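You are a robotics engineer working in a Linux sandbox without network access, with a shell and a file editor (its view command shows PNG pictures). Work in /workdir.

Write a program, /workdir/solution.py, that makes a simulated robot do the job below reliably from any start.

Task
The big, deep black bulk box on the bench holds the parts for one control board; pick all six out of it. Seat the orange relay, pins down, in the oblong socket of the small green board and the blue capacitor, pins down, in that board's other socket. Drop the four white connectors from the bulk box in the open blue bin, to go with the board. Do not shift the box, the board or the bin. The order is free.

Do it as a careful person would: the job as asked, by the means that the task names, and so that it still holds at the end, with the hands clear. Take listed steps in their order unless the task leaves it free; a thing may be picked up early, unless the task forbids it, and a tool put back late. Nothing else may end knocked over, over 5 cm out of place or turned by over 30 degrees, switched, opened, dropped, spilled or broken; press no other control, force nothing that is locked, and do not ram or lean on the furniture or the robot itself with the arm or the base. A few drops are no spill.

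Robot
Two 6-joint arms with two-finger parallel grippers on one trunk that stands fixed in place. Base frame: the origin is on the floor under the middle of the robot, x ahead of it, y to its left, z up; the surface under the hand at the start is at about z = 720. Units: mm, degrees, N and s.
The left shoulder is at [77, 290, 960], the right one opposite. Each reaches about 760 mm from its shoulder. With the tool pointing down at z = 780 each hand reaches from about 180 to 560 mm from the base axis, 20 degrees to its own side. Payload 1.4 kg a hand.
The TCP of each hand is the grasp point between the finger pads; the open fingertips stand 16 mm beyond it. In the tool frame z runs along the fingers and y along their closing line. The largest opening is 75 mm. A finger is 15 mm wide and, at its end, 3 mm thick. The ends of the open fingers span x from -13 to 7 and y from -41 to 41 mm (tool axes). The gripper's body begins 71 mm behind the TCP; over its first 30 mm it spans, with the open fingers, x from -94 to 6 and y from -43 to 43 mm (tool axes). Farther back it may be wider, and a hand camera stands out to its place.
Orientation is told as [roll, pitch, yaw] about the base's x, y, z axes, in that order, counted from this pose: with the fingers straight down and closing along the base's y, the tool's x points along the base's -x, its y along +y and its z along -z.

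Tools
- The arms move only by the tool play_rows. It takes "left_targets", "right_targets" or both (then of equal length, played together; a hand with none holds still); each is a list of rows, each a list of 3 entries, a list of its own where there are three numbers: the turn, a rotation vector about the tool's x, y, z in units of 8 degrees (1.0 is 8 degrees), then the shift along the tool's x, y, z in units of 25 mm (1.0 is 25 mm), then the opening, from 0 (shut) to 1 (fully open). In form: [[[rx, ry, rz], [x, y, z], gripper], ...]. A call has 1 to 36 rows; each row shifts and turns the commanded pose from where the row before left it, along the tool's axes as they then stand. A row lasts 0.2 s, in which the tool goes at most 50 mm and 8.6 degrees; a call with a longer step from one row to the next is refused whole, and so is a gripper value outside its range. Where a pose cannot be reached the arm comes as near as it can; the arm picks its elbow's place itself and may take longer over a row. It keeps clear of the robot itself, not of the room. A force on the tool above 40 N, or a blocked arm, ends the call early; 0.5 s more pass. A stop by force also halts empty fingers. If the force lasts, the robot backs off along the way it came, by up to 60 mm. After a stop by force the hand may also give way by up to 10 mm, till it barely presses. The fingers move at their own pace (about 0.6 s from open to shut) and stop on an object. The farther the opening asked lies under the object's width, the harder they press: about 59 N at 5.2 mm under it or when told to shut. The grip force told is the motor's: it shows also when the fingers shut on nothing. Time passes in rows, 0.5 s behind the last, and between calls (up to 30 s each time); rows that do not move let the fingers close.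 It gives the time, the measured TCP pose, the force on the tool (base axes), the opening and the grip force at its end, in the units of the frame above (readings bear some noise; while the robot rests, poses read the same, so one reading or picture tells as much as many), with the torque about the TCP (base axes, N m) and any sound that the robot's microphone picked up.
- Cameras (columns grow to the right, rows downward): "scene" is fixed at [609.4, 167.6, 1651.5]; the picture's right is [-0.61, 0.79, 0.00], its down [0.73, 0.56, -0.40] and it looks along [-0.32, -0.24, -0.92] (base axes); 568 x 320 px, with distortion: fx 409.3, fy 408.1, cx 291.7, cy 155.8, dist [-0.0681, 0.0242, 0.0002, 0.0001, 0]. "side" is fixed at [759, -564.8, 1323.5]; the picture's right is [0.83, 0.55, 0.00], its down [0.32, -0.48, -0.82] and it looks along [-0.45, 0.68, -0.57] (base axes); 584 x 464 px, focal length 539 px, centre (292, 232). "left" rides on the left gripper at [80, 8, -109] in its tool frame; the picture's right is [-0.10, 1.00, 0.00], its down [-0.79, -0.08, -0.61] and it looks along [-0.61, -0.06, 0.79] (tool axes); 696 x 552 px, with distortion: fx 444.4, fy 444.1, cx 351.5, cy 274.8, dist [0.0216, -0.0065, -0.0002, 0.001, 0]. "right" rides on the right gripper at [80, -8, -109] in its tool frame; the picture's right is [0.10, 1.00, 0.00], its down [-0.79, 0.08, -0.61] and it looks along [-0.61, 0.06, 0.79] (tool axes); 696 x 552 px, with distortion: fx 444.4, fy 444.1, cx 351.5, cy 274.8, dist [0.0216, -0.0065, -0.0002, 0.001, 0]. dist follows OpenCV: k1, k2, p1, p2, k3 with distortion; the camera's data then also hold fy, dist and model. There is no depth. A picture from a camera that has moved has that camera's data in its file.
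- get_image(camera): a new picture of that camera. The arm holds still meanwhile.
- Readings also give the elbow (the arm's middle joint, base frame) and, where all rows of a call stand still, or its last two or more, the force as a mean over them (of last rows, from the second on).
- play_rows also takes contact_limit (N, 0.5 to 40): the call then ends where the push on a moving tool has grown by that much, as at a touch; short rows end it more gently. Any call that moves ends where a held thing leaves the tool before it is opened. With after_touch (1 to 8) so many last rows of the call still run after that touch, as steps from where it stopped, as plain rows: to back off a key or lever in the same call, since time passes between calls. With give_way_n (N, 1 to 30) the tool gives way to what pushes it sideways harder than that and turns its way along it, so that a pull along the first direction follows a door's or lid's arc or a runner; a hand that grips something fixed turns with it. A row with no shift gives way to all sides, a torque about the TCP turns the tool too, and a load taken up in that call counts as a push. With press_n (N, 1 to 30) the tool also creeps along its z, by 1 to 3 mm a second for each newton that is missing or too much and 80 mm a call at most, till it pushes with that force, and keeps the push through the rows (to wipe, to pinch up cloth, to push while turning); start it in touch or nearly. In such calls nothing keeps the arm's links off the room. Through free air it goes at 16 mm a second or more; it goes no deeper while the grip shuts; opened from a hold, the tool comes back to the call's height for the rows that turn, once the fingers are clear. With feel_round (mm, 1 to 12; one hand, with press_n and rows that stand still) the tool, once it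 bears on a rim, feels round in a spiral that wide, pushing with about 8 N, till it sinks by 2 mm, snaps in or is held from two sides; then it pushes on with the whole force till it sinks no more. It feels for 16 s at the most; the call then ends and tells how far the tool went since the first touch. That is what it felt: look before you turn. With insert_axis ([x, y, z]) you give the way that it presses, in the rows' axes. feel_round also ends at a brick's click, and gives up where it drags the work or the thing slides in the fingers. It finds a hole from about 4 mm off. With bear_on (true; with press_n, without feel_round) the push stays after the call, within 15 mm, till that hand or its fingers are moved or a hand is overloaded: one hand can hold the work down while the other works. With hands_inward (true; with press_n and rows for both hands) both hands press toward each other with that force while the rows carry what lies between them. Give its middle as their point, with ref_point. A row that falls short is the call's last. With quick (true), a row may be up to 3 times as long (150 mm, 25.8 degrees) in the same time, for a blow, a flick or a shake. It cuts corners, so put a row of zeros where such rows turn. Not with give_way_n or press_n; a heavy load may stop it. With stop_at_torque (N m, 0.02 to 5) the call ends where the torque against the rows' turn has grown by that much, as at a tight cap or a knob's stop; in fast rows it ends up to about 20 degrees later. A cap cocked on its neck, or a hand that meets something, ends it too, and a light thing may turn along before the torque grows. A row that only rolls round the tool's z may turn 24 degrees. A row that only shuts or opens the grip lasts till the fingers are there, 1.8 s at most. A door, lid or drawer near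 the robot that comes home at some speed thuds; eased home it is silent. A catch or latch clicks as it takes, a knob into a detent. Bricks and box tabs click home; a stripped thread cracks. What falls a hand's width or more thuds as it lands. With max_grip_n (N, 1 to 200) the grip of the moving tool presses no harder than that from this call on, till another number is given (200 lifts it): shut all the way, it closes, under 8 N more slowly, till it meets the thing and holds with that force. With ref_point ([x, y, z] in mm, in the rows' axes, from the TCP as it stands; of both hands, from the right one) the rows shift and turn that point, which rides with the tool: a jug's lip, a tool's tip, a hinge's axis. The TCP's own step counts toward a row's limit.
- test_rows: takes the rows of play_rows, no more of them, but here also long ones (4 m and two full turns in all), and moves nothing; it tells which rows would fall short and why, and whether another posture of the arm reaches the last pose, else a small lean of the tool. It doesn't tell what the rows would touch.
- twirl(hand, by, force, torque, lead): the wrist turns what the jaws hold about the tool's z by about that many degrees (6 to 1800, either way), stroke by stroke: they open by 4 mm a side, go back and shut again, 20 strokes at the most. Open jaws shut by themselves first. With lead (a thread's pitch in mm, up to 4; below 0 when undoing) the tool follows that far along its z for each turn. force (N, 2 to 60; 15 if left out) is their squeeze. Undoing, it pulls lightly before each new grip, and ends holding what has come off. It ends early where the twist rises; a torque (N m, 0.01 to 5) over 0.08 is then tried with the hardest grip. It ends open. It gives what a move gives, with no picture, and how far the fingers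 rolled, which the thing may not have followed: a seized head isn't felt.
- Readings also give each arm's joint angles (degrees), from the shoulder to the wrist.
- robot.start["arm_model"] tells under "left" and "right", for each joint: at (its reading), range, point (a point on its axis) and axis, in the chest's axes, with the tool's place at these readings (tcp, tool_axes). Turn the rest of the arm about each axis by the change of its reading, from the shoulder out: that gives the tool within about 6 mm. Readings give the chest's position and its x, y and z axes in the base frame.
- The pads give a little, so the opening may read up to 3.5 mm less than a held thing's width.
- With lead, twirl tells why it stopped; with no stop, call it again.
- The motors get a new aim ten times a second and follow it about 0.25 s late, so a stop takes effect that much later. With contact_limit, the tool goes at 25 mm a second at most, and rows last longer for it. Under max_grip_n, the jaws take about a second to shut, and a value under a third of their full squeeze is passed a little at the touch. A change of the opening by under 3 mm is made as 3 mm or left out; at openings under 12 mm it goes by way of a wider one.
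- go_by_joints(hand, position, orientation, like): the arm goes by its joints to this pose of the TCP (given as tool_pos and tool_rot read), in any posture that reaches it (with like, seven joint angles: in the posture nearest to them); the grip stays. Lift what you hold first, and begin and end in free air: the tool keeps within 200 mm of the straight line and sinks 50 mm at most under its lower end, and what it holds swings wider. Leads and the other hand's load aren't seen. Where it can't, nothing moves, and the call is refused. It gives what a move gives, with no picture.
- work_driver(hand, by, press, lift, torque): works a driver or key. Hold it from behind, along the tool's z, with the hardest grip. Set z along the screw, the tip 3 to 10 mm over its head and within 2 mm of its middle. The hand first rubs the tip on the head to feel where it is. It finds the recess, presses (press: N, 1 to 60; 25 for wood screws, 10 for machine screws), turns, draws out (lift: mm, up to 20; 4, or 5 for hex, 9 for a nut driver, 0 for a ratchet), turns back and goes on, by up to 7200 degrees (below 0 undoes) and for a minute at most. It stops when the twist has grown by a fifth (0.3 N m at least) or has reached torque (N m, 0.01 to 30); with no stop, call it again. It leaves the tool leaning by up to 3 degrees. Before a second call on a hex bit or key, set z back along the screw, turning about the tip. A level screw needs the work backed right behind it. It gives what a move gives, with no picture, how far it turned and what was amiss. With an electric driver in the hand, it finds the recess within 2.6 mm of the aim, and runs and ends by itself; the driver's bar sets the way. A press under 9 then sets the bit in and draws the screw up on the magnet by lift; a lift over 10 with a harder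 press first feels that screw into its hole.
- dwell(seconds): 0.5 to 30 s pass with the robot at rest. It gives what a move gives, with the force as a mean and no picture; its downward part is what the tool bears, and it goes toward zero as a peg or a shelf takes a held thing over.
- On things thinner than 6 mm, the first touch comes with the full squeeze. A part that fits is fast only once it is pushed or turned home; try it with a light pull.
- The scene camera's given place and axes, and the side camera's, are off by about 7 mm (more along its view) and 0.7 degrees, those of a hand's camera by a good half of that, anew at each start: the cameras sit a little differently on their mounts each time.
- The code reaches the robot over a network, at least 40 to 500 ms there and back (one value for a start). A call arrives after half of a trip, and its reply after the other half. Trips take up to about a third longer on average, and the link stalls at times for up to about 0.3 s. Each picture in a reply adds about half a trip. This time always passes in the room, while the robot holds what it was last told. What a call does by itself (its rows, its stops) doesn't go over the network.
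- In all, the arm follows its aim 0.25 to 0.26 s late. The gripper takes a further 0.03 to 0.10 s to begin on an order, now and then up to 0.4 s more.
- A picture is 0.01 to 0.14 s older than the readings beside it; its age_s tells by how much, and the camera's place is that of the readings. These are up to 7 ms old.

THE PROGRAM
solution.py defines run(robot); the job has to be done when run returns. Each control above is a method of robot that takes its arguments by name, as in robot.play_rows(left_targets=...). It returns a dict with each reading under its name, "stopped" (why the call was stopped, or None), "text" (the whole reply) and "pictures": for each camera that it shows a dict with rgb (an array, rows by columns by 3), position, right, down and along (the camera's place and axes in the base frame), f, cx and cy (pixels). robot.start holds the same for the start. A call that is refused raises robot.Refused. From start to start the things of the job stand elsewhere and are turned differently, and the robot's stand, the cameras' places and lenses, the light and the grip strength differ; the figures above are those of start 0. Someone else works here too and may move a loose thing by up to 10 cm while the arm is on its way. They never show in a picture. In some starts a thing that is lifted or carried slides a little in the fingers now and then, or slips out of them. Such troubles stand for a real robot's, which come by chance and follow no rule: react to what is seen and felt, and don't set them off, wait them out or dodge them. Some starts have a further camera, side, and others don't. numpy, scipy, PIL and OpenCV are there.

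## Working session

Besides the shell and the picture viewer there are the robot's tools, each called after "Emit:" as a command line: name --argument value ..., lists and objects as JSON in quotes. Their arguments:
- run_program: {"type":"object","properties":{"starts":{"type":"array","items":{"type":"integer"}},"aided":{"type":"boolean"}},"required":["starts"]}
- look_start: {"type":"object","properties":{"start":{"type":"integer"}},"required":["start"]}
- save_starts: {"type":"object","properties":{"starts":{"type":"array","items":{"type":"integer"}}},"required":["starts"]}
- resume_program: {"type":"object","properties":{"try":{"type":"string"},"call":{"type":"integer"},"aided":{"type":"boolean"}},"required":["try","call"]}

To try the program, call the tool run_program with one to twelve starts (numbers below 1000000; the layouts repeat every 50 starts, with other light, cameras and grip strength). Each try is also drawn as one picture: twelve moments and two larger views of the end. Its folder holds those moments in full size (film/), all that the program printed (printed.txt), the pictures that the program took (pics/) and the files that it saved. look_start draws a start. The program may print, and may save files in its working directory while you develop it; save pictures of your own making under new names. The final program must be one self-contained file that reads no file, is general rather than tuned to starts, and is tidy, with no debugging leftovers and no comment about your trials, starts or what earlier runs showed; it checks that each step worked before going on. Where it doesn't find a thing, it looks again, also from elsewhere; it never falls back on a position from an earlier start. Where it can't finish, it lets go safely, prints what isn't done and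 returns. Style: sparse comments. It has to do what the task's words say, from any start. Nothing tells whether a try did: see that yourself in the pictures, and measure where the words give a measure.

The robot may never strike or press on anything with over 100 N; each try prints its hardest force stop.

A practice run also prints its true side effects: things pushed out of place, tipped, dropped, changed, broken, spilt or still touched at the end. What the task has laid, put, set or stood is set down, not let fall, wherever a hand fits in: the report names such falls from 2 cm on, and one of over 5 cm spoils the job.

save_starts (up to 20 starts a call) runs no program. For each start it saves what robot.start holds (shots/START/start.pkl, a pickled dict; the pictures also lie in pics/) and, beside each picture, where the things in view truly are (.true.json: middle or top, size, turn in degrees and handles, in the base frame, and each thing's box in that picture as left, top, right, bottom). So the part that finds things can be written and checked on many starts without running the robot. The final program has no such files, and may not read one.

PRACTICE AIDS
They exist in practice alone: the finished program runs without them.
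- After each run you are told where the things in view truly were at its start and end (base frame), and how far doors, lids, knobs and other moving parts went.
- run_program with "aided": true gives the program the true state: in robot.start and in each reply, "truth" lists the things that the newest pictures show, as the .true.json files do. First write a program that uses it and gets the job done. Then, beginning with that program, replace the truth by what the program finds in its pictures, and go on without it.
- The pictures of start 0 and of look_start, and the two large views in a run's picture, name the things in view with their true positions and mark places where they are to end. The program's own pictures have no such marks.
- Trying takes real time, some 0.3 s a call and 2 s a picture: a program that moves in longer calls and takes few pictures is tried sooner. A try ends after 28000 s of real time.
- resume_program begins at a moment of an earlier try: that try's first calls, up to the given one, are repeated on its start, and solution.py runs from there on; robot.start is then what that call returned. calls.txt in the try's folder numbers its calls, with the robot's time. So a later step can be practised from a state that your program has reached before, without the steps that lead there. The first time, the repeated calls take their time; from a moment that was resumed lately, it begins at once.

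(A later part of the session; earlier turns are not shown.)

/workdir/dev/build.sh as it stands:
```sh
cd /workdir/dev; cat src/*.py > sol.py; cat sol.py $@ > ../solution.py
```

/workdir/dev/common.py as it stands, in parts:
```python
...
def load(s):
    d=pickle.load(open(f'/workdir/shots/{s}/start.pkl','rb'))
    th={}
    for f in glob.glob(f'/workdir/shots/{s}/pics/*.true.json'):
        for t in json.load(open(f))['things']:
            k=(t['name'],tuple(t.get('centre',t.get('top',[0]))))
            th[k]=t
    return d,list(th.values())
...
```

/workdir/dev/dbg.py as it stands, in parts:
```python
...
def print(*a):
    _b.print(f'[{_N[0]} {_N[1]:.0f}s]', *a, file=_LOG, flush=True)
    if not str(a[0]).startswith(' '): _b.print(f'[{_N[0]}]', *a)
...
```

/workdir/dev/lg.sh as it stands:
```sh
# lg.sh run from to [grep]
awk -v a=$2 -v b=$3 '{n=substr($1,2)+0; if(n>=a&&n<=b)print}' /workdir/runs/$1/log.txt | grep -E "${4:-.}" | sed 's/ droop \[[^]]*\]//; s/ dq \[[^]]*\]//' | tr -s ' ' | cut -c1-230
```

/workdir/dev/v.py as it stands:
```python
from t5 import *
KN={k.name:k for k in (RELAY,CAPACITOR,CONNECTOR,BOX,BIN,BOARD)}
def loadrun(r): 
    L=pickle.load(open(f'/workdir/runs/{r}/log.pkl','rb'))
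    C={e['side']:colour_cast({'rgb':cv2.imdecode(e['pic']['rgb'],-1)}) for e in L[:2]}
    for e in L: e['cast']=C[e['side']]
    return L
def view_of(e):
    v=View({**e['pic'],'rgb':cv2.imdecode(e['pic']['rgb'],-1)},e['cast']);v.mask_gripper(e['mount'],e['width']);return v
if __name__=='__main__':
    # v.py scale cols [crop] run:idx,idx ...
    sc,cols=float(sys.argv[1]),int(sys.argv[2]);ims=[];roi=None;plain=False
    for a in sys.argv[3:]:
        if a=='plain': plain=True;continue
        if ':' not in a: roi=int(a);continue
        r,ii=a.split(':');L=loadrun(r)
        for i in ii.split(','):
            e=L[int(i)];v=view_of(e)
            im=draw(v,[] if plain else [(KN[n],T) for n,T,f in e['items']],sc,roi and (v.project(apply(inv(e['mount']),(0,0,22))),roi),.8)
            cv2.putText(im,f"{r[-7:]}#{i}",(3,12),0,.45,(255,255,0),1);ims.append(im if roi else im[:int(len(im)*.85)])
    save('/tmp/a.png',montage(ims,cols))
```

View /workdir/runs/012_start14/film.png

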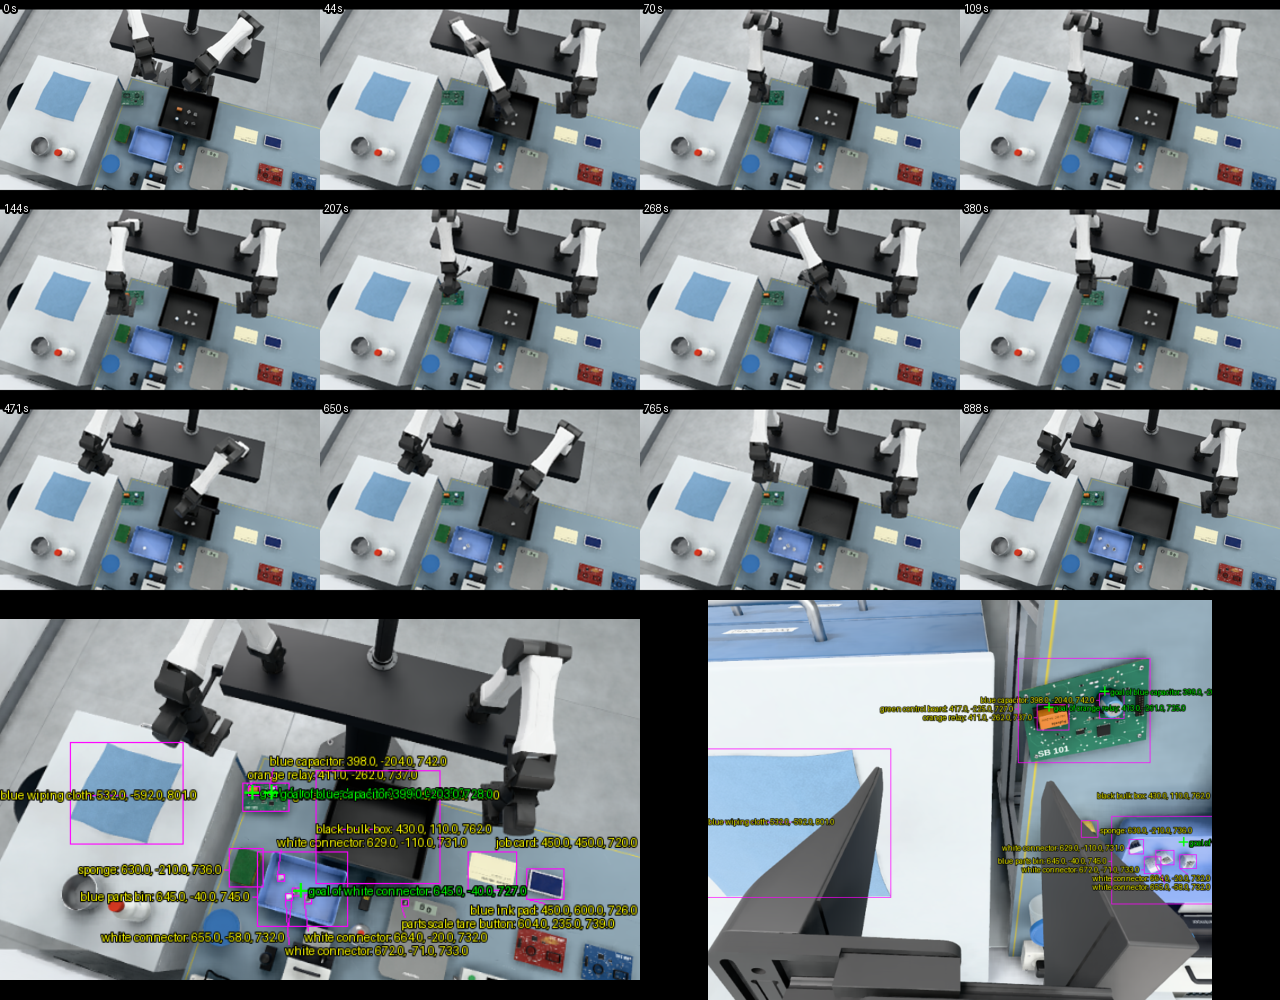

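```bash
cd /workdir/dev; bash lg.sh 012_start7 36 46 'misfit|move|right' | cut -c1-120; bash lg.sh 012_start7 72 81 'misfit|move|right' | cut -c1-120
cat > ../solution.py <<'EOF'
import numpy as np
from scipy.spatial.transform import Rotation
def run(robot):
    s=robot.start
    def show(tag,o):
        t=[(x['name'],x.get('middle') or x.get('top')) for x in o.get('truth',[]) if 'relay' in x['name'] or 'capac' in x['name']]
        print(tag,o['right_tool_pos'],o['right_ft_force'],o['stopped'],[v[2] for n,v in t],[k for k in o if k not in s and k not in('stopped',)])
    o=robot.play_rows(right_targets=[[[0,0,0],[0,0,0],0]])
    print(o['text'][:900])
    R=Rotation.from_euler('xyz',o['right_tool_rot'],degrees=True).as_matrix()@np.diag([-1,1,-1])
    d=R.T@[0,0,-1]
    for i in range(12):
        o=robot.play_rows(right_targets=[[[0,0,0],(d*2/25).tolist(),0]]+[[[0,0,0],[0,0,0],0]]*2)
        show(2*i+2,o)
        extra=[l for l in o['text'].splitlines() if not l.startswith(('left','right','time','chest','truth'))]
        print('   ',str(extra)[:200])
EOF
```

```text
[36 66s] misfit [-0.8 -0.5 8.3 -0.0 0.0 0.1]
[37 68s] move r 7 err [-0.2 1.8 1.6] F [0.5, -0.3, 0.5]
[38 71s] move r 7 err [-1.1 -0.1 -0.0] F [-1.7, -0.9, 1.6]
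[39 73s] move r 7 err [ 0.4 -0.4 -1.7] F [0.5, 0.0, 1.7]
[40 73s] misfit [-0.0 0.1 5.8 0.2 0.1 0.0]
[41 75s] move r 5 err [-0.5 -1.2 -0.9] F [-0.9, 0.4, 1.7]
[42 75s] misfit [ 0.2 -1.2 0.3 -0.2 -0.1 0.0]
[43 76s] move r 3 err [-0.5 -1.2 -1.0] F [-1.3, -0.7, 1.4]
[44 79s] move r 7 err [ 4.5 0.2 2.3] F [0.8, 0.3, -2.7]
[45 79s] right capacitor cost 0.2
[46 82s] move r 8 err [ 0.3 -1.1 1.2] F [0.3, 0.3, -2.6]
[72 128s] move r 6 err [ 0.7 0.8 1.1] F [1.0, -0.8, 1.9]
[73 128s] misfit [ 0.1 -0.6 2.8 -0.2 0.1 -0.3]
[74 130s] move r 5 err [-0.6 -0.4 1.3] F [-0.1, -0.9, 5.4]
[75 130s] misfit [ 0.5 0.9 -0.4 0.1 0.5 -0.3]
[76 132s] move r 3 err [-1.1 -0.7 -0.8] F [0.0, -0.9, 2.1]
[77 134s] move r 7 err [ 4.4 3.1 2.7] F [0.4, -0.6, -2.8]
[79 136s] move r 8 err [ 0.5 -0.1 3.2] F [-2.2, -0.6, -1.7]
[80 142s] move r 18 err [-3.2 -1.2 -0.8] F [-2.5, -1.0, -1.0]
[81 142s] right connector cost 3.7
```

Emit:
resume_program --try "012_start7" --call 42 --aided true

```text
start 7: the program crashed; ended at 77 s after 2 calls; force stops 0; side effects: board done relay is still touched; picture: runs/013_start7/film.png
truly, at the start (base frame, mm): orange relay middle [310.0, 55.0, 736.0], turned -90.0 degrees; green board relay socket top [318.0, -149.0, 728.0], turned 151.0 degrees; blue capacitor middle [370.0, 55.0, 738.0], turned -90.0 degrees; green board capacitor socket top [265.0, -119.0, 728.0], turned 151.0 degrees; white connector middle [370.0, 150.0, 732.0], turned -70.0 degrees; blue parts bin middle [545.0, -40.0, 745.0], turned -90.0 degrees; white connector middle [375.0, 110.0, 732.0], turned -20.0 degrees; white connector middle [315.0, 150.0, 732.0], turned -90.0 degrees; white connector middle [310.0, 110.0, 732.0], turned -45.0 degrees; green control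 board middle [293.0, -121.0, 727.0], turned 151.0 degrees; black bulk box middle [330.0, 110.0, 762.0], turned 0.0 degrees; sponge middle [530.0, -210.0, 736.0]; board brush middle [510.0, 130.0, 736.0], turned 0.0 degrees; flux remover spray button middle [620.0, 135.0, 862.0], slid to -0.0 (shut 0.0, open 3.0); parts scale tare button middle [504.0, 235.0, 739.0], slid to -0.0 (shut 0.0, open 2.0); flux remover can middle [620.0, 135.0, 785.0], turned -90.0 degrees
truly, at the end (base frame, mm): orange relay middle [317.0, -150.0, 740.0], turned 150.0 degrees; green board relay socket top [317.0, -149.0, 728.0], turned 150.0 degrees; blue capacitor middle [370.0, 55.0, 738.0], turned -90.0 degrees; green board capacitor socket top [265.0, -119.0, 728.0], turned 150.0 degrees; white connector middle [370.0, 150.0, 732.0], turned -70.0 degrees; blue parts bin middle [545.0, -40.0, 745.0], turned -90.0 degrees; white connector middle [375.0, 110.0, 732.0], turned -20.0 degrees; white connector middle [315.0, 150.0, 732.0], turned -90.0 degrees; white connector middle [310.0, 110.0, 732.0], turned -45.0 degrees; green control board middle [293.0, -121.0, 727.0], turned 150.0 degrees; sponge middle [530.0, -210.0, 736.0]; black bulk box middle [330.0, 110.0, 762.0], turned 0.0 degrees; job card middle [350.0, 450.0, 720.0], turned -90.0 degrees; parts scale tare button middle [504.0, 235.0, 739.0], slid to -0.0 (shut 0.0, open 2.0); board brush middle [510.0, 130.0, 736.0], turned 0.0 degrees; blue ink pad middle [350.0, 600.0, 726.0], turned -90.0 degrees
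truly, parts that move: flux remover spray button slides from 0 (shut) to 3 (open) mm: -0 at the start, -0 to -0 on the way, -0 at the end; parts scale tare button slides from 0 (shut) to 2 (open) mm: -0 at the start, -0 to -0 on the way, -0 at the end
time: 75.6
left_tool_pos: [341.6, 352.4, 961.2]
left_tool_rot: [0.5, -0.2, 9.9]
left_ft_force: [0.8, -0.3, 0.4]
left_mean force: [1.23, -0.38, 0.44]
left_torque: [-0.04, 0.04, 0.06]
left_gripper_width: 75.0
left_gripper_force: 0.1
left_joint angles: [-10.3, 12.6, 0.0, 94.7, 72.4, 90.5, -0.3]
left_elbow: [137.1, 313.8, 1217.9]
right_tool_pos: [312.9, -147.9, 756.0]
right_tool_rot: [0.1, 2.3, -22.9]
right_ft_force: [-0.6, -0.2, 1.2]
right_mean force: [-1.02, -0.43, 1.54]
right_torque: [0.0, 0.0, -0.01]
right_gripper_width: 14.0
right_gripper_force: 55.0
right_joint angles: [23.8, 32.4, 0.0, 119.7, 29.3, 88.2, 46.7]
right_elbow: [208.1, -235.0, 1182.9]
right joints allow a turn about the tool's z of: [70.0, -170.0]
chest position: [-0.2, -0.0, 959.8]
chest axes: [[1.0, 0.0, 0.0], [0.0, 1.0, 0.0], [0.0, 0.0, 1.0]]
Traceback (most recent call last):
  File "solution.py", line 14, in run
    show(2*i+2,o)
    ~~~~^^^^^^^^^
  File "solution.py", line 7, in show
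    print(tag,o['right_tool_pos'],o['right_ft_force'],o['stopped'],[v[2] for n,v in t],[k for k in o if k not in s and k not in('stopped',)])
                                                                    ~^^^
TypeError: 'NoneType' object is not subscriptable
```

Emit:
resume_program --try "012_start7" --call 75 --aided true

```text
start 7: the program crashed; ended at 132 s after 2 calls; force stops 0; side effects: board done capacitor is still touched; picture: runs/014_start7/film.png
truly, at the start (base frame, mm): orange relay middle [310.0, 55.0, 736.0], turned -90.0 degrees; green board relay socket top [318.0, -149.0, 728.0], turned 151.0 degrees; blue capacitor middle [370.0, 55.0, 738.0], turned -90.0 degrees; green board capacitor socket top [265.0, -119.0, 728.0], turned 151.0 degrees; white connector middle [370.0, 150.0, 732.0], turned -70.0 degrees; blue parts bin middle [545.0, -40.0, 745.0], turned -90.0 degrees; white connector middle [375.0, 110.0, 732.0], turned -20.0 degrees; white connector middle [315.0, 150.0, 732.0], turned -90.0 degrees; white connector middle [310.0, 110.0, 732.0], turned -45.0 degrees; green control board middle [293.0, -121.0, 727.0], turned 151.0 degrees; black bulk box middle [330.0, 110.0, 762.0], turned 0.0 degrees; sponge middle [530.0, -210.0, 736.0]; board brush middle [510.0, 130.0, 736.0], turned 0.0 degrees; flux remover spray button middle [620.0, 135.0, 862.0], slid to -0.0 (shut 0.0, open 3.0); parts scale tare button middle [504.0, 235.0, 739.0], slid to -0.0 (shut 0.0, open 2.0); flux remover can middle [620.0, 135.0, 785.0], turned -90.0 degrees
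truly, at the end (base frame, mm): orange relay middle [317.0, -150.0, 740.0], turned 150.0 degrees; green board relay socket top [317.0, -149.0, 728.0], turned 150.0 degrees; blue capacitor middle [264.0, -119.0, 742.0], turned 68.0 degrees; green board capacitor socket top [265.0, -119.0, 728.0], turned 150.0 degrees; white connector middle [370.0, 150.0, 732.0], turned -70.0 degrees; blue parts bin middle [545.0, -40.0, 745.0], turned -90.0 degrees; white connector middle [375.0, 110.0, 732.0], turned -20.0 degrees; white connector middle [315.0, 150.0, 732.0], turned -90.0 degrees; white connector middle [310.0, 110.0, 732.0], turned -45.0 degrees; green control board middle [293.0, -121.0, 727.0], turned 150.0 degrees; black bulk box middle [330.0, 110.0, 762.0], turned 0.0 degrees; job card middle [350.0, 450.0, 720.0], turned -90.0 degrees; sponge middle [530.0, -210.0, 736.0]; parts scale tare button middle [504.0, 235.0, 739.0], slid to -0.0 (shut 0.0, open 2.0); blue ink pad middle [350.0, 600.0, 726.0], turned -90.0 degrees; parts scale middle [590.0, 290.0, 729.0], turned -90.0 degrees
truly, parts that move: flux remover spray button slides from 0 (shut) to 3 (open) mm: -0 at the start, -0 to -0 on the way, -0 at the end; parts scale tare button slides from 0 (shut) to 2 (open) mm: -0 at the start, -0 to -0 on the way, -0 at the end
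time: 130.7
left_tool_pos: [341.5, 352.6, 961.3]
left_tool_rot: [0.5, -0.3, 9.9]
left_ft_force: [0.3, -0.3, 0.2]
left_mean force: [0.67, -0.38, 0.25]
left_torque: [-0.03, 0.03, 0.05]
left_gripper_width: 75.0
left_gripper_force: 0.1
left_joint angles: [-10.3, 12.5, 0.0, 94.8, 72.4, 90.5, -0.4]
left_elbow: [136.1, 313.8, 1217.9]
right_tool_pos: [256.5, -111.6, 757.4]
right_tool_rot: [-0.7, 1.1, -63.3]
right_ft_force: [0.0, -0.7, 5.0]
right_mean force: [-0.41, -0.94, 5.27]
right_torque: [-0.12, -0.03, -0.01]
right_gripper_width: 16.2
right_gripper_force: 55.0
right_joint angles: [33.8, 22.5, 0.0, 136.5, 21.6, 88.8, 97.1]
right_elbow: [161.1, -233.0, 1203.9]
right joints allow a turn about the tool's z of: [20.0, -190.0]
chest position: [-0.2, -0.0, 959.8]
chest axes: [[1.0, 0.0, 0.0], [0.0, 1.0, 0.0], [0.0, 0.0, 1.0]]
Traceback (most recent call last):
  File "solution.py", line 14, in run
    show(2*i+2,o)
    ~~~~^^^^^^^^^
  File "solution.py", line 7, in show
    print(tag,o['right_tool_pos'],o['right_ft_force'],o['stopped'],[v[2] for n,v in t],[k for k in o if k not in s and k not in('stopped',)])
                                                                    ~^^^
TypeError: 'NoneType' object is not subscriptable
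```

```bash
cd /workdir/dev; python - <<'EOF'
import json,glob
f=sorted(glob.glob('/workdir/shots/7/pics/*right*.true.json'))[0]
d=json.load(open(f)); print(str(d)[:900])
EOF
cat > ../solution.py <<'EOF'
import numpy as np
from scipy.spatial.transform import Rotation
def run(robot):
    def show(tag,o):
        t=[[v for k,v in x.items() if isinstance(v,list) and len(v)==3 and isinstance(v[2],(int,float)) and v[2]>700] for x in o.get('truth',[]) if 'relay' in x['name'] or 'capac' in x['name']]
        extra=[l for l in o['text'].splitlines() if not l.startswith(('left','right','time','chest','truth'))]
        print(tag,o['right_tool_pos'],o['right_tool_rot'],o['right_mean force'],o['stopped'],t,str(extra)[:200])
    o=robot.play_rows(right_targets=[[[0,0,0],[0,0,0],0]])
    print(list(o))
    R=Rotation.from_euler('xyz',o['right_tool_rot'],degrees=True).as_matrix()@np.diag([-1,1,-1])
    d=R.T@[0,0,-1]
    for i in range(14):
        o=robot.play_rows(right_targets=[[[0,0,0],(d*2/25).tolist(),0]]+[[[0,0,0],[0,0,0],0]]*3)
        show(2*i+2,o)
        if o['stopped']: break
EOF
```

```text
{'time_s': 0.0, 'things': [{'name': 'orange relay', 'centre': [310.0, 55.0, 736.0], 'size': [29.0, 15.0, 24.0], 'yaw': -90.0, 'tilt': 0, 'foot_top_z': [724.0, 748.0], 'box': [532, 25, 594, 58]}, {'name': 'green board relay socket', 'top': [318.0, -149.0, 728.0], 'size': [32.0, 18.0], 'yaw': 151.0}, {'name': 'blue capacitor', 'centre': [370.0, 55.0, 738.0], 'size': [18.0, 18.0, 28.0], 'yaw': -90.0, 'tilt': 0, 'foot_top_z': [724.0, 752.0], 'box': [522, 115, 557, 151]}, {'name': 'green board capacitor socket', 'top': [265.0, -119.0, 728.0], 'size': [20.0, 20.0], 'yaw': 151.0}, {'name': 'white connector', 'centre': [370.0, 150.0, 732.0], 'size': [18.0, 14.0, 16.0], 'yaw': -70.0, 'tilt':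 0, 'foot_top_z': [724.0, 740.0], 'box': [648, 113, 684, 143]}, {'name': 'blue parts bin', 'centre': [545.0, -40.0, 745.0], 'size': [210.0, 150.0, 50.0], 'yaw': -90.0, 'tilt': 0, 'foot_top_z': [720.0, 770.0], 
```

Emit:
resume_program --try "012_start7" --call 42 --aided true

```text
start 7: the program ran to its end; ended at 95 s after 15 calls; force stops 0; side effects: board done relay is still touched; picture: runs/015_start7/film.png
truly, at the start (base frame, mm): orange relay middle [310.0, 55.0, 736.0], turned -90.0 degrees; green board relay socket top [318.0, -149.0, 728.0], turned 151.0 degrees; blue capacitor middle [370.0, 55.0, 738.0], turned -90.0 degrees; green board capacitor socket top [265.0, -119.0, 728.0], turned 151.0 degrees; white connector middle [370.0, 150.0, 732.0], turned -70.0 degrees; blue parts bin middle [545.0, -40.0, 745.0], turned -90.0 degrees; white connector middle [375.0, 110.0, 732.0], turned -20.0 degrees; white connector middle [315.0, 150.0, 732.0], turned -90.0 degrees; white connector middle [310.0, 110.0, 732.0], turned -45.0 degrees; green control board middle [293.0, -121.0, 727.0], turned 151.0 degrees; black bulk box middle [330.0, 110.0, 762.0], turned 0.0 degrees; sponge middle [530.0, -210.0, 736.0]; board brush middle [510.0, 130.0, 736.0], turned 0.0 degrees; flux remover spray button middle [620.0, 135.0, 862.0], slid to -0.0 (shut 0.0, open 3.0); parts scale tare button middle [504.0, 235.0, 739.0], slid to -0.0 (shut 0.0, open 2.0); flux remover can middle [620.0, 135.0, 785.0], turned -90.0 degrees
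truly, at the end (base frame, mm): orange relay middle [318.0, -148.0, 739.0], turned 150.0 degrees; green board relay socket top [318.0, -149.0, 728.0], turned 150.0 degrees; blue capacitor middle [370.0, 55.0, 738.0], turned -90.0 degrees; green board capacitor socket top [265.0, -119.0, 728.0], turned 150.0 degrees; white connector middle [370.0, 150.0, 732.0], turned -70.0 degrees; blue parts bin middle [545.0, -40.0, 745.0], turned -90.0 degrees; white connector middle [375.0, 110.0, 732.0], turned -20.0 degrees; white connector middle [315.0, 150.0, 732.0], turned -90.0 degrees; white connector middle [310.0, 110.0, 732.0], turned -45.0 degrees; green control board middle [293.0, -121.0, 727.0], turned 150.0 degrees; sponge middle [530.0, -210.0, 736.0]; black bulk box middle [330.0, 110.0, 762.0], turned 0.0 degrees; job card middle [350.0, 450.0, 720.0], turned -90.0 degrees; parts scale tare button middle [504.0, 235.0, 739.0], slid to -0.0 (shut 0.0, open 2.0); board brush middle [510.0, 130.0, 736.0], turned 0.0 degrees; blue ink pad middle [350.0, 600.0, 726.0], turned -90.0 degrees
truly, parts that move: flux remover spray button slides from 0 (shut) to 3 (open) mm: -0 at the start, -0 to -0 on the way, -0 at the end; parts scale tare button slides from 0 (shut) to 2 (open) mm: -0 at the start, -0 to -0 on the way, -0 at the end
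', 'chest axes', 'truth', 'pictures']
2 [313.1, -147.7, 754.5] [0.2, 2.3, -22.9] [-1.06, -0.35, 2.8] None [[[317.0, -150.0, 740.0]], [[317.0, -149.0, 728.0]], [[370.0, 55.0, 738.0]], [[265.0, -119.0, 728.0]]] []
4 [313.1, -147.4, 754.4] [0.2, 2.2, -22.8] [-1.73, -0.96, 4.3] None [[[317.0, -149.0, 740.0]], [[317.0, -149.0, 728.0]], [[370.0, 55.0, 738.0]], [[265.0, -119.0, 728.0]]] []
6 [313.2, -147.5, 754.3] [0.2, 2.2, -22.9] [-1.26, -0.16, 6.26] None [[[317.0, -149.0, 740.0]], [[317.0, -149.0, 728.0]], [[370.0, 55.0, 738.0]], [[265.0, -119.0, 728.0]]] []
8 [313.4, -147.7, 754.2] [0.2, 2.2, -22.9] [-1.63, -0.28, 6.44] None [[[317.0, -149.0, 740.0]], [[317.0, -149.0, 728.0]], [[370.0, 55.0, 738.0]], [[265.0, -119.0, 728.0]]] []
10 [313.5, -147.8, 754.1] [0.2, 2.2, -22.9] [-2.06, -0.62, 8.28] None [[[317.0, -149.0, 740.0]], [[317.0, -149.0, 728.0]], [[370.0, 55.0, 738.0]], [[265.0, -119.0, 728.0]]] []
12 [313.4, -147.4, 754.0] [0.2, 2.3, -22.9] [-2.33, -1.44, 9.93] None [[[317.0, -149.0, 740.0]], [[317.0, -149.0, 728.0]], [[370.0, 55.0, 738.0]], [[265.0, -119.0, 728.0]]] []
14 [313.5, -147.4, 753.8] [0.2, 2.3, -22.9] [-2.33, -1.15, 10.9] None [[[317.0, -149.0, 740.0]], [[317.0, -149.0, 728.0]], [[370.0, 55.0, 738.0]], [[265.0, -119.0, 728.0]]] []
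16 [313.7, -147.6, 753.7] [0.3, 2.4, -22.9] [-2.12, -0.51, 12.59] None [[[317.0, -149.0, 739.0]], [[317.0, -149.0, 728.0]], [[370.0, 55.0, 738.0]], [[265.0, -119.0, 728.0]]] []
18 [313.5, -146.9, 753.5] [0.3, 2.4, -22.8] [-2.48, -1.62, 15.0] None [[[317.0, -149.0, 739.0]], [[317.0, -149.0, 728.0]], [[370.0, 55.0, 738.0]], [[265.0, -119.0, 728.0]]] []
20 [314.0, -147.3, 753.4] [0.4, 2.6, -22.8] [-3.5, -2.02, 16.08] None [[[318.0, -149.0, 739.0]], [[317.0, -149.0, 728.0]], [[370.0, 55.0, 738.0]], [[265.0, -119.0, 728.0]]] []
22 [314.0, -146.9, 753.6] [0.5, 2.6, -22.8] [-3.47, -1.8, 17.91] None [[[318.0, -148.0, 739.0]], [[318.0, -149.0, 728.0]], [[370.0, 55.0, 738.0]], [[265.0, -119.0, 728.0]]] []
24 [314.3, -146.4, 753.5] [0.4, 2.8, -22.8] [-3.22, -1.54, 19.43] None [[[318.0, -148.0, 739.0]], [[318.0, -149.0, 728.0]], [[370.0, 55.0, 738.0]], [[265.0, -119.0, 728.0]]] []
26 [314.5, -145.9, 753.5] [0.5, 2.8, -22.7] [-3.79, -2.32, 19.93] None [[[318.0, -148.0, 739.0]], [[318.0, -149.0, 728.0]], [[370.0, 55.0, 738.0]], [[265.0, -119.0, 728.0]]] []
28 [314.5, -145.5, 753.3] [0.5, 2.8, -22.7] [-2.95, -2.61, 21.79] None [[[318.0, -148.0, 739.0]], [[318.0, -149.0, 728.0]], [[370.0, 55.0, 738.0]], [[265.0, -119.0, 728.0]]] []
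```

Emit:
resume_program --try "012_start7" --call 75 --aided true

```text
start 7: the program ran to its end; ended at 150 s after 15 calls; force stops 0; side effects: board done capacitor is still touched; picture: runs/016_start7/film.png
truly, at the start (base frame, mm): orange relay middle [310.0, 55.0, 736.0], turned -90.0 degrees; green board relay socket top [318.0, -149.0, 728.0], turned 151.0 degrees; blue capacitor middle [370.0, 55.0, 738.0], turned -90.0 degrees; green board capacitor socket top [265.0, -119.0, 728.0], turned 151.0 degrees; white connector middle [370.0, 150.0, 732.0], turned -70.0 degrees; blue parts bin middle [545.0, -40.0, 745.0], turned -90.0 degrees; white connector middle [375.0, 110.0, 732.0], turned -20.0 degrees; white connector middle [315.0, 150.0, 732.0], turned -90.0 degrees; white connector middle [310.0, 110.0, 732.0], turned -45.0 degrees; green control board middle [293.0, -121.0, 727.0], turned 151.0 degrees; black bulk box middle [330.0, 110.0, 762.0], turned 0.0 degrees; sponge middle [530.0, -210.0, 736.0]; board brush middle [510.0, 130.0, 736.0], turned 0.0 degrees; flux remover spray button middle [620.0, 135.0, 862.0], slid to -0.0 (shut 0.0, open 3.0); parts scale tare button middle [504.0, 235.0, 739.0], slid to -0.0 (shut 0.0, open 2.0); flux remover can middle [620.0, 135.0, 785.0], turned -90.0 degrees
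truly, at the end (base frame, mm): orange relay middle [317.0, -148.0, 740.0], turned 150.0 degrees; green board relay socket top [317.0, -148.0, 728.0], turned 150.0 degrees; blue capacitor middle [266.0, -116.0, 741.0], turned 67.0 degrees; green board capacitor socket top [266.0, -118.0, 728.0], turned 150.0 degrees; white connector middle [370.0, 150.0, 732.0], turned -70.0 degrees; blue parts bin middle [545.0, -40.0, 745.0], turned -90.0 degrees; white connector middle [375.0, 110.0, 732.0], turned -20.0 degrees; white connector middle [315.0, 150.0, 732.0], turned -90.0 degrees; white connector middle [310.0, 110.0, 732.0], turned -45.0 degrees; green control board middle [293.0, -120.0, 727.0], turned 150.0 degrees; black bulk box middle [330.0, 110.0, 762.0], turned 0.0 degrees; job card middle [350.0, 450.0, 720.0], turned -90.0 degrees; sponge middle [530.0, -210.0, 736.0]; parts scale tare button middle [504.0, 235.0, 739.0], slid to -0.0 (shut 0.0, open 2.0); blue ink pad middle [350.0, 600.0, 726.0], turned -90.0 degrees; parts scale middle [590.0, 290.0, 729.0], turned -90.0 degrees
truly, parts that move: flux remover spray button slides from 0 (shut) to 3 (open) mm: -0 at the start, -0 to -0 on the way, -0 at the end; parts scale tare button slides from 0 (shut) to 2 (open) mm: -0 at the start, -0 to -0 on the way, -0 at the end
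11.5, 757.2] [-0.7, 1.2, -63.3] [-2.11, -2.31, 6.77] None [[[317.0, -150.0, 740.0]], [[317.0, -149.0, 728.0]], [[264.0, -119.0, 742.0]], [[265.0, -119.0, 728.0]]] []
4 [256.8, -111.5, 757.0] [-0.7, 1.2, -63.3] [-1.84, -1.65, 8.93] None [[[317.0, -150.0, 740.0]], [[317.0, -149.0, 728.0]], [[264.0, -119.0, 742.0]], [[265.0, -119.0, 728.0]]] []
6 [256.3, -111.0, 757.0] [-0.7, 1.3, -63.3] [-2.33, -2.91, 11.43] None [[[317.0, -150.0, 740.0]], [[317.0, -149.0, 728.0]], [[264.0, -119.0, 742.0]], [[265.0, -119.0, 728.0]]] []
8 [256.6, -110.7, 756.9] [-0.8, 1.4, -63.3] [-2.91, -3.56, 12.86] None [[[317.0, -149.0, 740.0]], [[317.0, -149.0, 728.0]], [[264.0, -118.0, 742.0]], [[265.0, -119.0, 728.0]]] []
10 [256.7, -110.3, 756.8] [-0.9, 1.4, -63.3] [-3.04, -3.9, 16.59] None [[[317.0, -149.0, 740.0]], [[317.0, -149.0, 728.0]], [[264.0, -118.0, 742.0]], [[265.0, -119.0, 728.0]]] []
12 [257.0, -110.1, 756.7] [-1.0, 1.6, -63.2] [-3.31, -4.79, 18.61] None [[[317.0, -149.0, 740.0]], [[317.0, -149.0, 728.0]], [[264.0, -118.0, 742.0]], [[265.0, -119.0, 728.0]]] []
14 [257.2, -109.6, 756.5] [-1.1, 1.6, -63.2] [-2.86, -5.82, 21.01] None [[[317.0, -149.0, 740.0]], [[317.0, -149.0, 728.0]], [[265.0, -117.0, 742.0]], [[265.0, -119.0, 728.0]]] []
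16 [257.5, -109.5, 756.4] [-1.0, 1.7, -63.3] [-2.19, -4.59, 23.11] None [[[317.0, -149.0, 740.0]], [[317.0, -148.0, 728.0]], [[265.0, -117.0, 742.0]], [[265.0, -119.0, 728.0]]] []
18 [257.6, -109.4, 756.3] [-1.0, 1.7, -63.3] [-2.61, -5.44, 24.17] None [[[317.0, -149.0, 740.0]], [[317.0, -148.0, 728.0]], [[265.0, -117.0, 742.0]], [[265.0, -119.0, 728.0]]] []
20 [258.2, -109.3, 756.1] [-1.1, 2.1, -63.2] [-3.73, -6.58, 28.12] None [[[317.0, -149.0, 740.0]], [[317.0, -148.0, 728.0]], [[265.0, -117.0, 741.0]], [[265.0, -118.0, 728.0]]] []
22 [257.6, -109.4, 755.4] [-1.2, 2.1, -63.2] [-2.14, -6.43, 29.43] None [[[317.0, -149.0, 740.0]], [[317.0, -148.0, 728.0]], [[265.0, -117.0, 741.0]], [[265.0, -118.0, 728.0]]] []
24 [257.3, -109.9, 754.2] [-1.5, 2.2, -63.2] [-2.38, -6.44, 30.06] None [[[317.0, -149.0, 740.0]], [[317.0, -148.0, 728.0]], [[266.0, -116.0, 741.0]], [[265.0, -118.0, 728.0]]] []
26 [256.9, -109.9, 753.5] [-1.6, 2.4, -63.2] [-2.38, -6.2, 31.59] None [[[317.0, -149.0, 740.0]], [[317.0, -148.0, 728.0]], [[266.0, -116.0, 741.0]], [[265.0, -118.0, 728.0]]] []
28 [257.0, -109.5, 753.3] [-1.6, 2.4, -63.2] [-3.24, -8.53, 34.01] None [[[317.0, -148.0, 740.0]], [[317.0, -148.0, 728.0]], [[266.0, -116.0, 741.0]], [[266.0, -118.0, 728.0]]] []
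```

```bash
cd /workdir/dev; cat > ../solution.py <<'EOF'
import cv2,numpy as np
def run(robot):
    for c in ('scene','right'):
        o=robot.get_image(camera=c)
    for x in o['truth']:
        if any(k in x['name'] for k in('relay','green')): print(x)
EOF
python v.py 0.8 3 012_start14:10,12,14,16,18,20
```

```text
(no output)
```

Emit:
resume_program --try "012_start14" --call 70 --aided true

```text
start 14: the program ran to its end; ended at 112 s after 2 calls; force stops 0; side effects: none; picture: runs/017_start14/film.png
truly, at the start (base frame, mm): orange relay middle [410.0, 55.0, 736.0], turned -90.0 degrees; green board relay socket top [411.0, -263.0, 728.0], turned 105.0 degrees; blue capacitor middle [470.0, 55.0, 738.0], turned -90.0 degrees; green board capacitor socket top [396.0, -205.0, 728.0], turned 105.0 degrees; white connector middle [470.0, 150.0, 732.0], turned -70.0 degrees; blue parts bin middle [645.0, -40.0, 745.0], turned -90.0 degrees; white connector middle [475.0, 110.0, 732.0], turned -20.0 degrees; white connector middle [415.0, 150.0, 732.0], turned -90.0 degrees; white connector middle [410.0, 110.0, 732.0], turned -45.0 degrees; black bulk box middle [430.0, 110.0, 762.0], turned 0.0 degrees; green control board middle [414.0, -226.0, 727.0], turned 105.0 degrees; board brush middle [610.0, 130.0, 736.0], turned 0.0 degrees; parts scale tare button middle [604.0, 235.0, 739.0], slid to -0.0 (shut 0.0, open 2.0); sponge middle [630.0, -210.0, 736.0]; flux remover spray button middle [720.0, 135.0, 862.0], slid to -0.0 (shut 0.0, open 3.0); job card middle [450.0, 450.0, 720.0], turned -90.0 degrees
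truly, at the end (base frame, mm): orange relay middle [410.0, -263.0, 737.0], turned -75.0 degrees; green board relay socket top [411.0, -263.0, 725.0], turned 105.0 degrees; blue capacitor middle [470.0, 55.0, 738.0], turned -90.0 degrees; green board capacitor socket top [396.0, -205.0, 728.0], turned 105.0 degrees; white connector middle [470.0, 150.0, 732.0], turned -70.0 degrees; blue parts bin middle [645.0, -40.0, 745.0], turned -90.0 degrees; white connector middle [475.0, 110.0, 732.0], turned -20.0 degrees; white connector middle [415.0, 150.0, 732.0], turned -90.0 degrees; white connector middle [410.0, 110.0, 732.0], turned -45.0 degrees; green control board middle [414.0, -226.0, 727.0], turned 105.0 degrees; sponge middle [630.0, -210.0, 736.0]; job card middle [450.0, 450.0, 720.0], turned -90.0 degrees; black bulk box middle [430.0, 110.0, 762.0], turned 0.0 degrees; blue wiping cloth middle [532.0, -592.0, 801.0], its own corners [[409.0, -466.0, 801.0], [405.0, -705.0, 802.0], [646.0, -712.0, 801.0], [651.0, -473.0, 801.0]], 100% lying open; blue ink pad middle [450.0, 600.0, 726.0], turned -90.0 degrees; parts scale tare button middle [604.0, 235.0, 739.0], slid to -0.0 (shut 0.0, open 2.0)
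truly, parts that move: parts scale tare button slides from 0 (shut) to 2 (open) mm: -0 at the start, -0 to -0 on the way, -0 at the end; flux remover spray button slides from 0 (shut) to 3 (open) mm: -0 at the start, -0 to -0 on the way, -0 at the end; top cabinet drawer slides from 0 (shut) to 420 (open) mm: 0 at the start, 0 to 0 on the way, 0 at the end
{'name': 'orange relay', 'centre': [410.0, -263.0, 737.0], 'size': [29.0, 15.0, 24.0], 'yaw': -75.0, 'tilt': 6, 'foot_top_z': [723.0, 750.0]}
{'name': 'green board relay socket', 'top': [411.0, -263.0, 725.0], 'size': [32.0, 18.0], 'yaw': 105.0}
{'name': 'green board capacitor socket', 'top': [396.0, -205.0, 728.0], 'size': [20.0, 20.0], 'yaw': 105.0}
{'name': 'green control board', 'centre': [414.0, -226.0, 727.0], 'size': [130.0, 90.0, 14.0], 'yaw': 105.0, 'tilt': 6, 'foot_top_z': [713.0, 741.0]}
```

View /tmp/a.png

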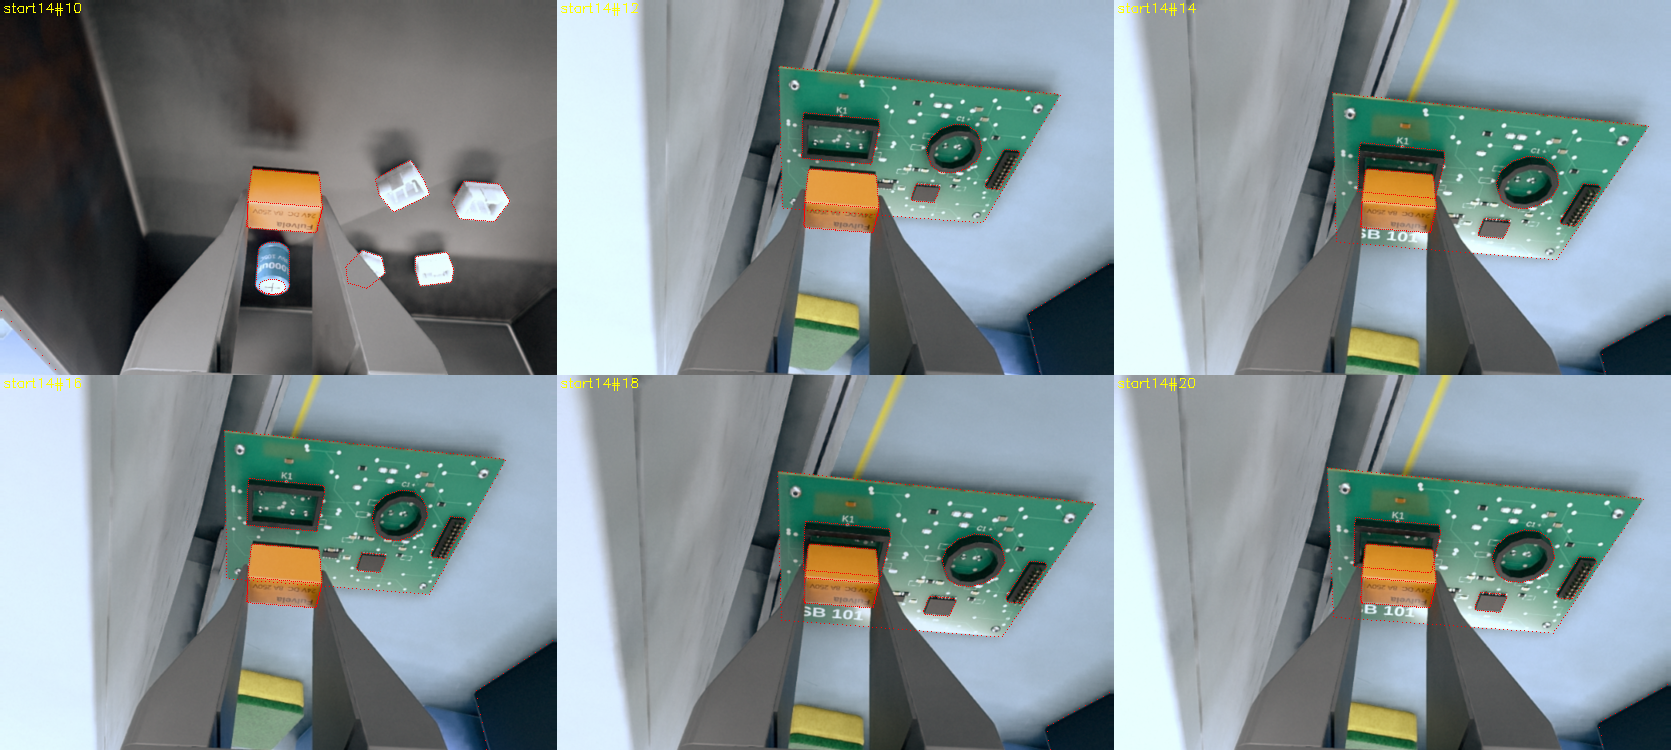

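```bash
cd /workdir/dev; bash build.sh dbg.py; bash lg.sh 012_start6 18 52 | cut -c1-170; bash lg.sh 012_start6 70 92 'look|Set|right'| cut -c1-170
```

```text
[18 41s] move r 3 err [-1.6 -0.9 -1.0] F [-4.6, -5.1, 1.7]
[19 43s] move r 6 err [ 0.8 0.3 2.4] F [-0.6, -0.5, -1.8]
[20 43s] look#8 r [ 402.0 50.8 767.2] cap:98/100/4 con:100/65/2 con:99/100/0 con:57/46/3 con:93/34/0 hold 99/37 w14.1 [-2.0 -0.0 16.2] d[-1.0 0.0 -0.1 -0.1 -0.9 0.1]
[21 47s] move r 10 err [-0.5 0.3 -0.6] F [-1.3, -1.2, -2.0]
[22 52s] move r 13 err [ 0.5 -0.8 -0.5] F [5.4, 2.5, -0.3]
[23 52s] look#9 r [ 464.0 -139.9 859.7] boa:95/37/11 hold 97/38 w14.1 [-2.1 0.0 16.3] d[ 0.4 0.0 0.0 -0.1 2.1 -0.1]
[24 56s] move r 11 err [-1.2 0.6 -1.3] F [-1.1, -0.2, 1.0]
[25 56s] misfit [-0.9 -2.3 33.8 -0.2 0.9 0.0]
[25 56s] look#10 r [ 461.5 -139.4 787.2] boa:90/45/14 hold 98/39 w14.1 [-2.0 -0.0 16.1] d[ 0.2 -0.0 -0.2 0.1 0.7 -0.0]
[26 59s] move r 5 err [ 1.1 0.7 1.4] F [0.5, -0.4, 1.9]
[27 59s] misfit [ 0.8 0.7 19.0 0.2 -0.2 -0.3]
[27 59s] look#11 r [ 463.0 -136.5 772.3] boa:89/43/1 hold 99/39 w14.1 [-2.0 -0.0 16.1] d[-0.0 -0.0 0.0 -0.0 -0.0 -0.0]
[28 62s] move r 7 err [-0.2 -0.3 -0.8] F [1.5, -0.5, 0.9]
[29 62s] misfit [-0.4 -0.6 6.3 0.1 -0.3 -0.2]
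[29 62s] look#12 r [ 462.1 -137.4 759.7] boa:84/47/6 hold 99/39 w14.1 [-2.0 -0.0 16.1] d[ 0.0 -0.0 -0.0 0.1 0.0 -0.0]
[30 65s] move r 7 err [ 1.9 0.2 0.4] F [-0.2, -1.4, 1.8]
[31 68s] move r 7 err [ 0.6 2.2 1.3] F [0.7, -0.1, 1.3]
[32 70s] move r 7 err [ 0.8 -0.9 -1.1] F [0.3, 0.0, 1.4]
[33 72s] move r 7 err [-1.1 1.1 0.6] F [0.5, -0.9, 1.5]
[34 75s] move r 7 err [-0.5 -0.5 0.5] F [-1.3, -0.7, 2.4]
[35 75s] misfit [-0.6 -0.7 8.6 0.0 -0.2 -0.1]
[35 75s] look#13 r [ 461.9 -137.2 761.9] boa:85/47/3 hold 99/39 w14.1 [-2.0 -0.0 16.1] d[ 0.0 0.0 0.0 -0.0 0.0 0.0]
[36 78s] move r 7 err [-0.2 -0.0 -0.4] F [-2.6, -1.7, 1.5]
[37 78s] misfit [-0.8 0.0 7.6 -0.1 -0.0 0.0]
[37 78s] look#14 r [ 461.9 -136.4 760.9] boa:84/48/2 hold 99/39 w14.1 [-2.0 0.0 16.1] d[-0.0 0.0 0.0 0.0 -0.0 0.0]
[38 81s] move r 7 err [ 1.8 -0.2 -0.0] F [0.7, -1.1, 1.3]
[39 84s] move r 7 err [ 1.1 -0.8 0.9] F [0.7, -0.1, 1.5]
[40 86s] move r 7 err [-1.6 0.8 -0.6] F [1.0, 0.2, 0.9]
[41 88s] move r 6 err [-1.9 0.1 4.2] F [-0.8, -0.4, 3.4]
[42 88s] misfit [-2.5 0.3 5.6 0.0 -0.0 0.1]
[42 88s] look#15 r [ 460.3 -136.1 758.8] boa:84/48/1 hold 99/39 w14.1 [-2.0 -0.0 16.1] d[ 0.0 -0.0 -0.0 0.0 0.0 -0.0]
[43 92s] move r 7 err [-0.3 -0.3 0.5] F [0.6, -0.1, -2.7]
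[44 92s] misfit [-1.6 0.5 35.1 -0.2 0.3 -0.0]
[44 92s] look#16 r [ 461.6 -136.1 788.2] boa:92/44/9 hold 98/39 w14.1 [-2.0 -0.0 16.1] d[ 0.0 -0.0 0.0 -0.0 0.0 -0.0]
[45 94s] move r 5 err [ 1.1 -1.4 0.8] F [0.1, 0.5, 1.4]
[46 94s] misfit [ 1.3 -1.2 19.0 -0.0 -0.2 -0.2]
[46 94s] look#17 r [ 464.0 -138.2 772.1] boa:90/44/2 hold 99/39 w14.1 [-2.0 0.0 16.1] d[-0.0 0.0 -0.0 -0.0 -0.0 0.0]
[47 98s] REPLY stopped in row 8 (right hand): the held thing left the tool; the commanded pose is now the measured one []
[47 98s] Setback: stopped in row 8 (right hand): the held thing left the tool; the commanded pose is now the measured one
[48 100s] move r 3 err [ 0.2 0.1 0.1] F [1.5, -0.2, 0.2]
[49 102s] move r 9 err [-0.7 -1.2 -2.5] F [0.8, -0.5, -1.9]
[50 102s] look#18 r [ 465.0 -138.9 855.8] boa:90/35/6
[51 106s] move r 7 err [-2.9 0.7 -1.6] F [4.2, 2.1, 1.1]
[52 106s] look#19 r [ 395.6 -152.3 942.0] boa:93/96/2 cap:91/100/0 con:99/100/1 con:98/100/0 con:98/100/1 con:98/100/0 box:27/40/1 rel*:84/77/0
[70 142s] Setback: no relay is to be found
[71 142s] look#28 r [ 508.2 -213.3 925.6]
[71 142s] look#29 r [ 508.3 -213.3 925.6]
[73 148s] look#30 r [ 342.4 35.5 931.8] cap:98/100/1 con:99/100/3 con:99/100/1 con:100/100/0 con:99/100/0 box:100/70/2
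[75 151s] right relay cost 0.4
[75 151s] look#31 r [272.9 -48.1 950.9] boa:91/94/3 cap:86/100/3 con:98/100/1 con:98/100/0 con:99/100/1 con:99/100/0 box:80/38/15 rel*:96/89/0
[77 156s] look#32 r [ 473.2 -136.7 862.2] boa:97/35/10 rel:89/91/35 rel*:90/91/4
[79 159s] look#33 r [ 467.8 -137.8 806.6] boa:94/47/3 rel:80/100/3
[81 162s] look#34 r [ 464.3 -139.2 772.5] boa:87/54/2 rel:78/100/2
[84 168s] look#35 r [ 468.8 -140.5 756.0] boa:89/48/9 rel:73/100/10
[87 172s] Setback: there is no way to the board
[87 172s] look#36 r [ 472.3 -137.8 772.9] boa:92/40/22 hold 98/42 w14.1 [-1.7 0.1 17.2] d[ -3.6 0.0 0.5 0.2 -12.5 -0.1]
[90 176s] look#37 r [ 468.2 -137.9 857.6] boa:92/45/3 hold 97/42 w14.1 [-1.9 0.1 17.5] d[-0.1 0.1 0.2 -0.2 0.2 -0.1]
[91 176s] look#38 r [ 468.3 -137.9 857.6] boa:92/45/1 hold 98/42 w14.1 [-1.9 0.1 17.5] d[ 0.0 -0.0 0.0 0.0 0.0 0.0]
[91 176s] Setback: there is no way to the board
[92 176s] look#39 r [ 468.4 -137.8 857.7] boa:92/45/1 hold 98/42 w14.1 [-1.8 0.1 17.4] d[ 0.0 0.0 -0.0 -0.0 0.0 -0.0]
```

```bash
cd /workdir/dev; python v.py 2 4 100 012_start6:17,18,34,35 012_start8:18,19,23,24
```

```text
(no output)
```

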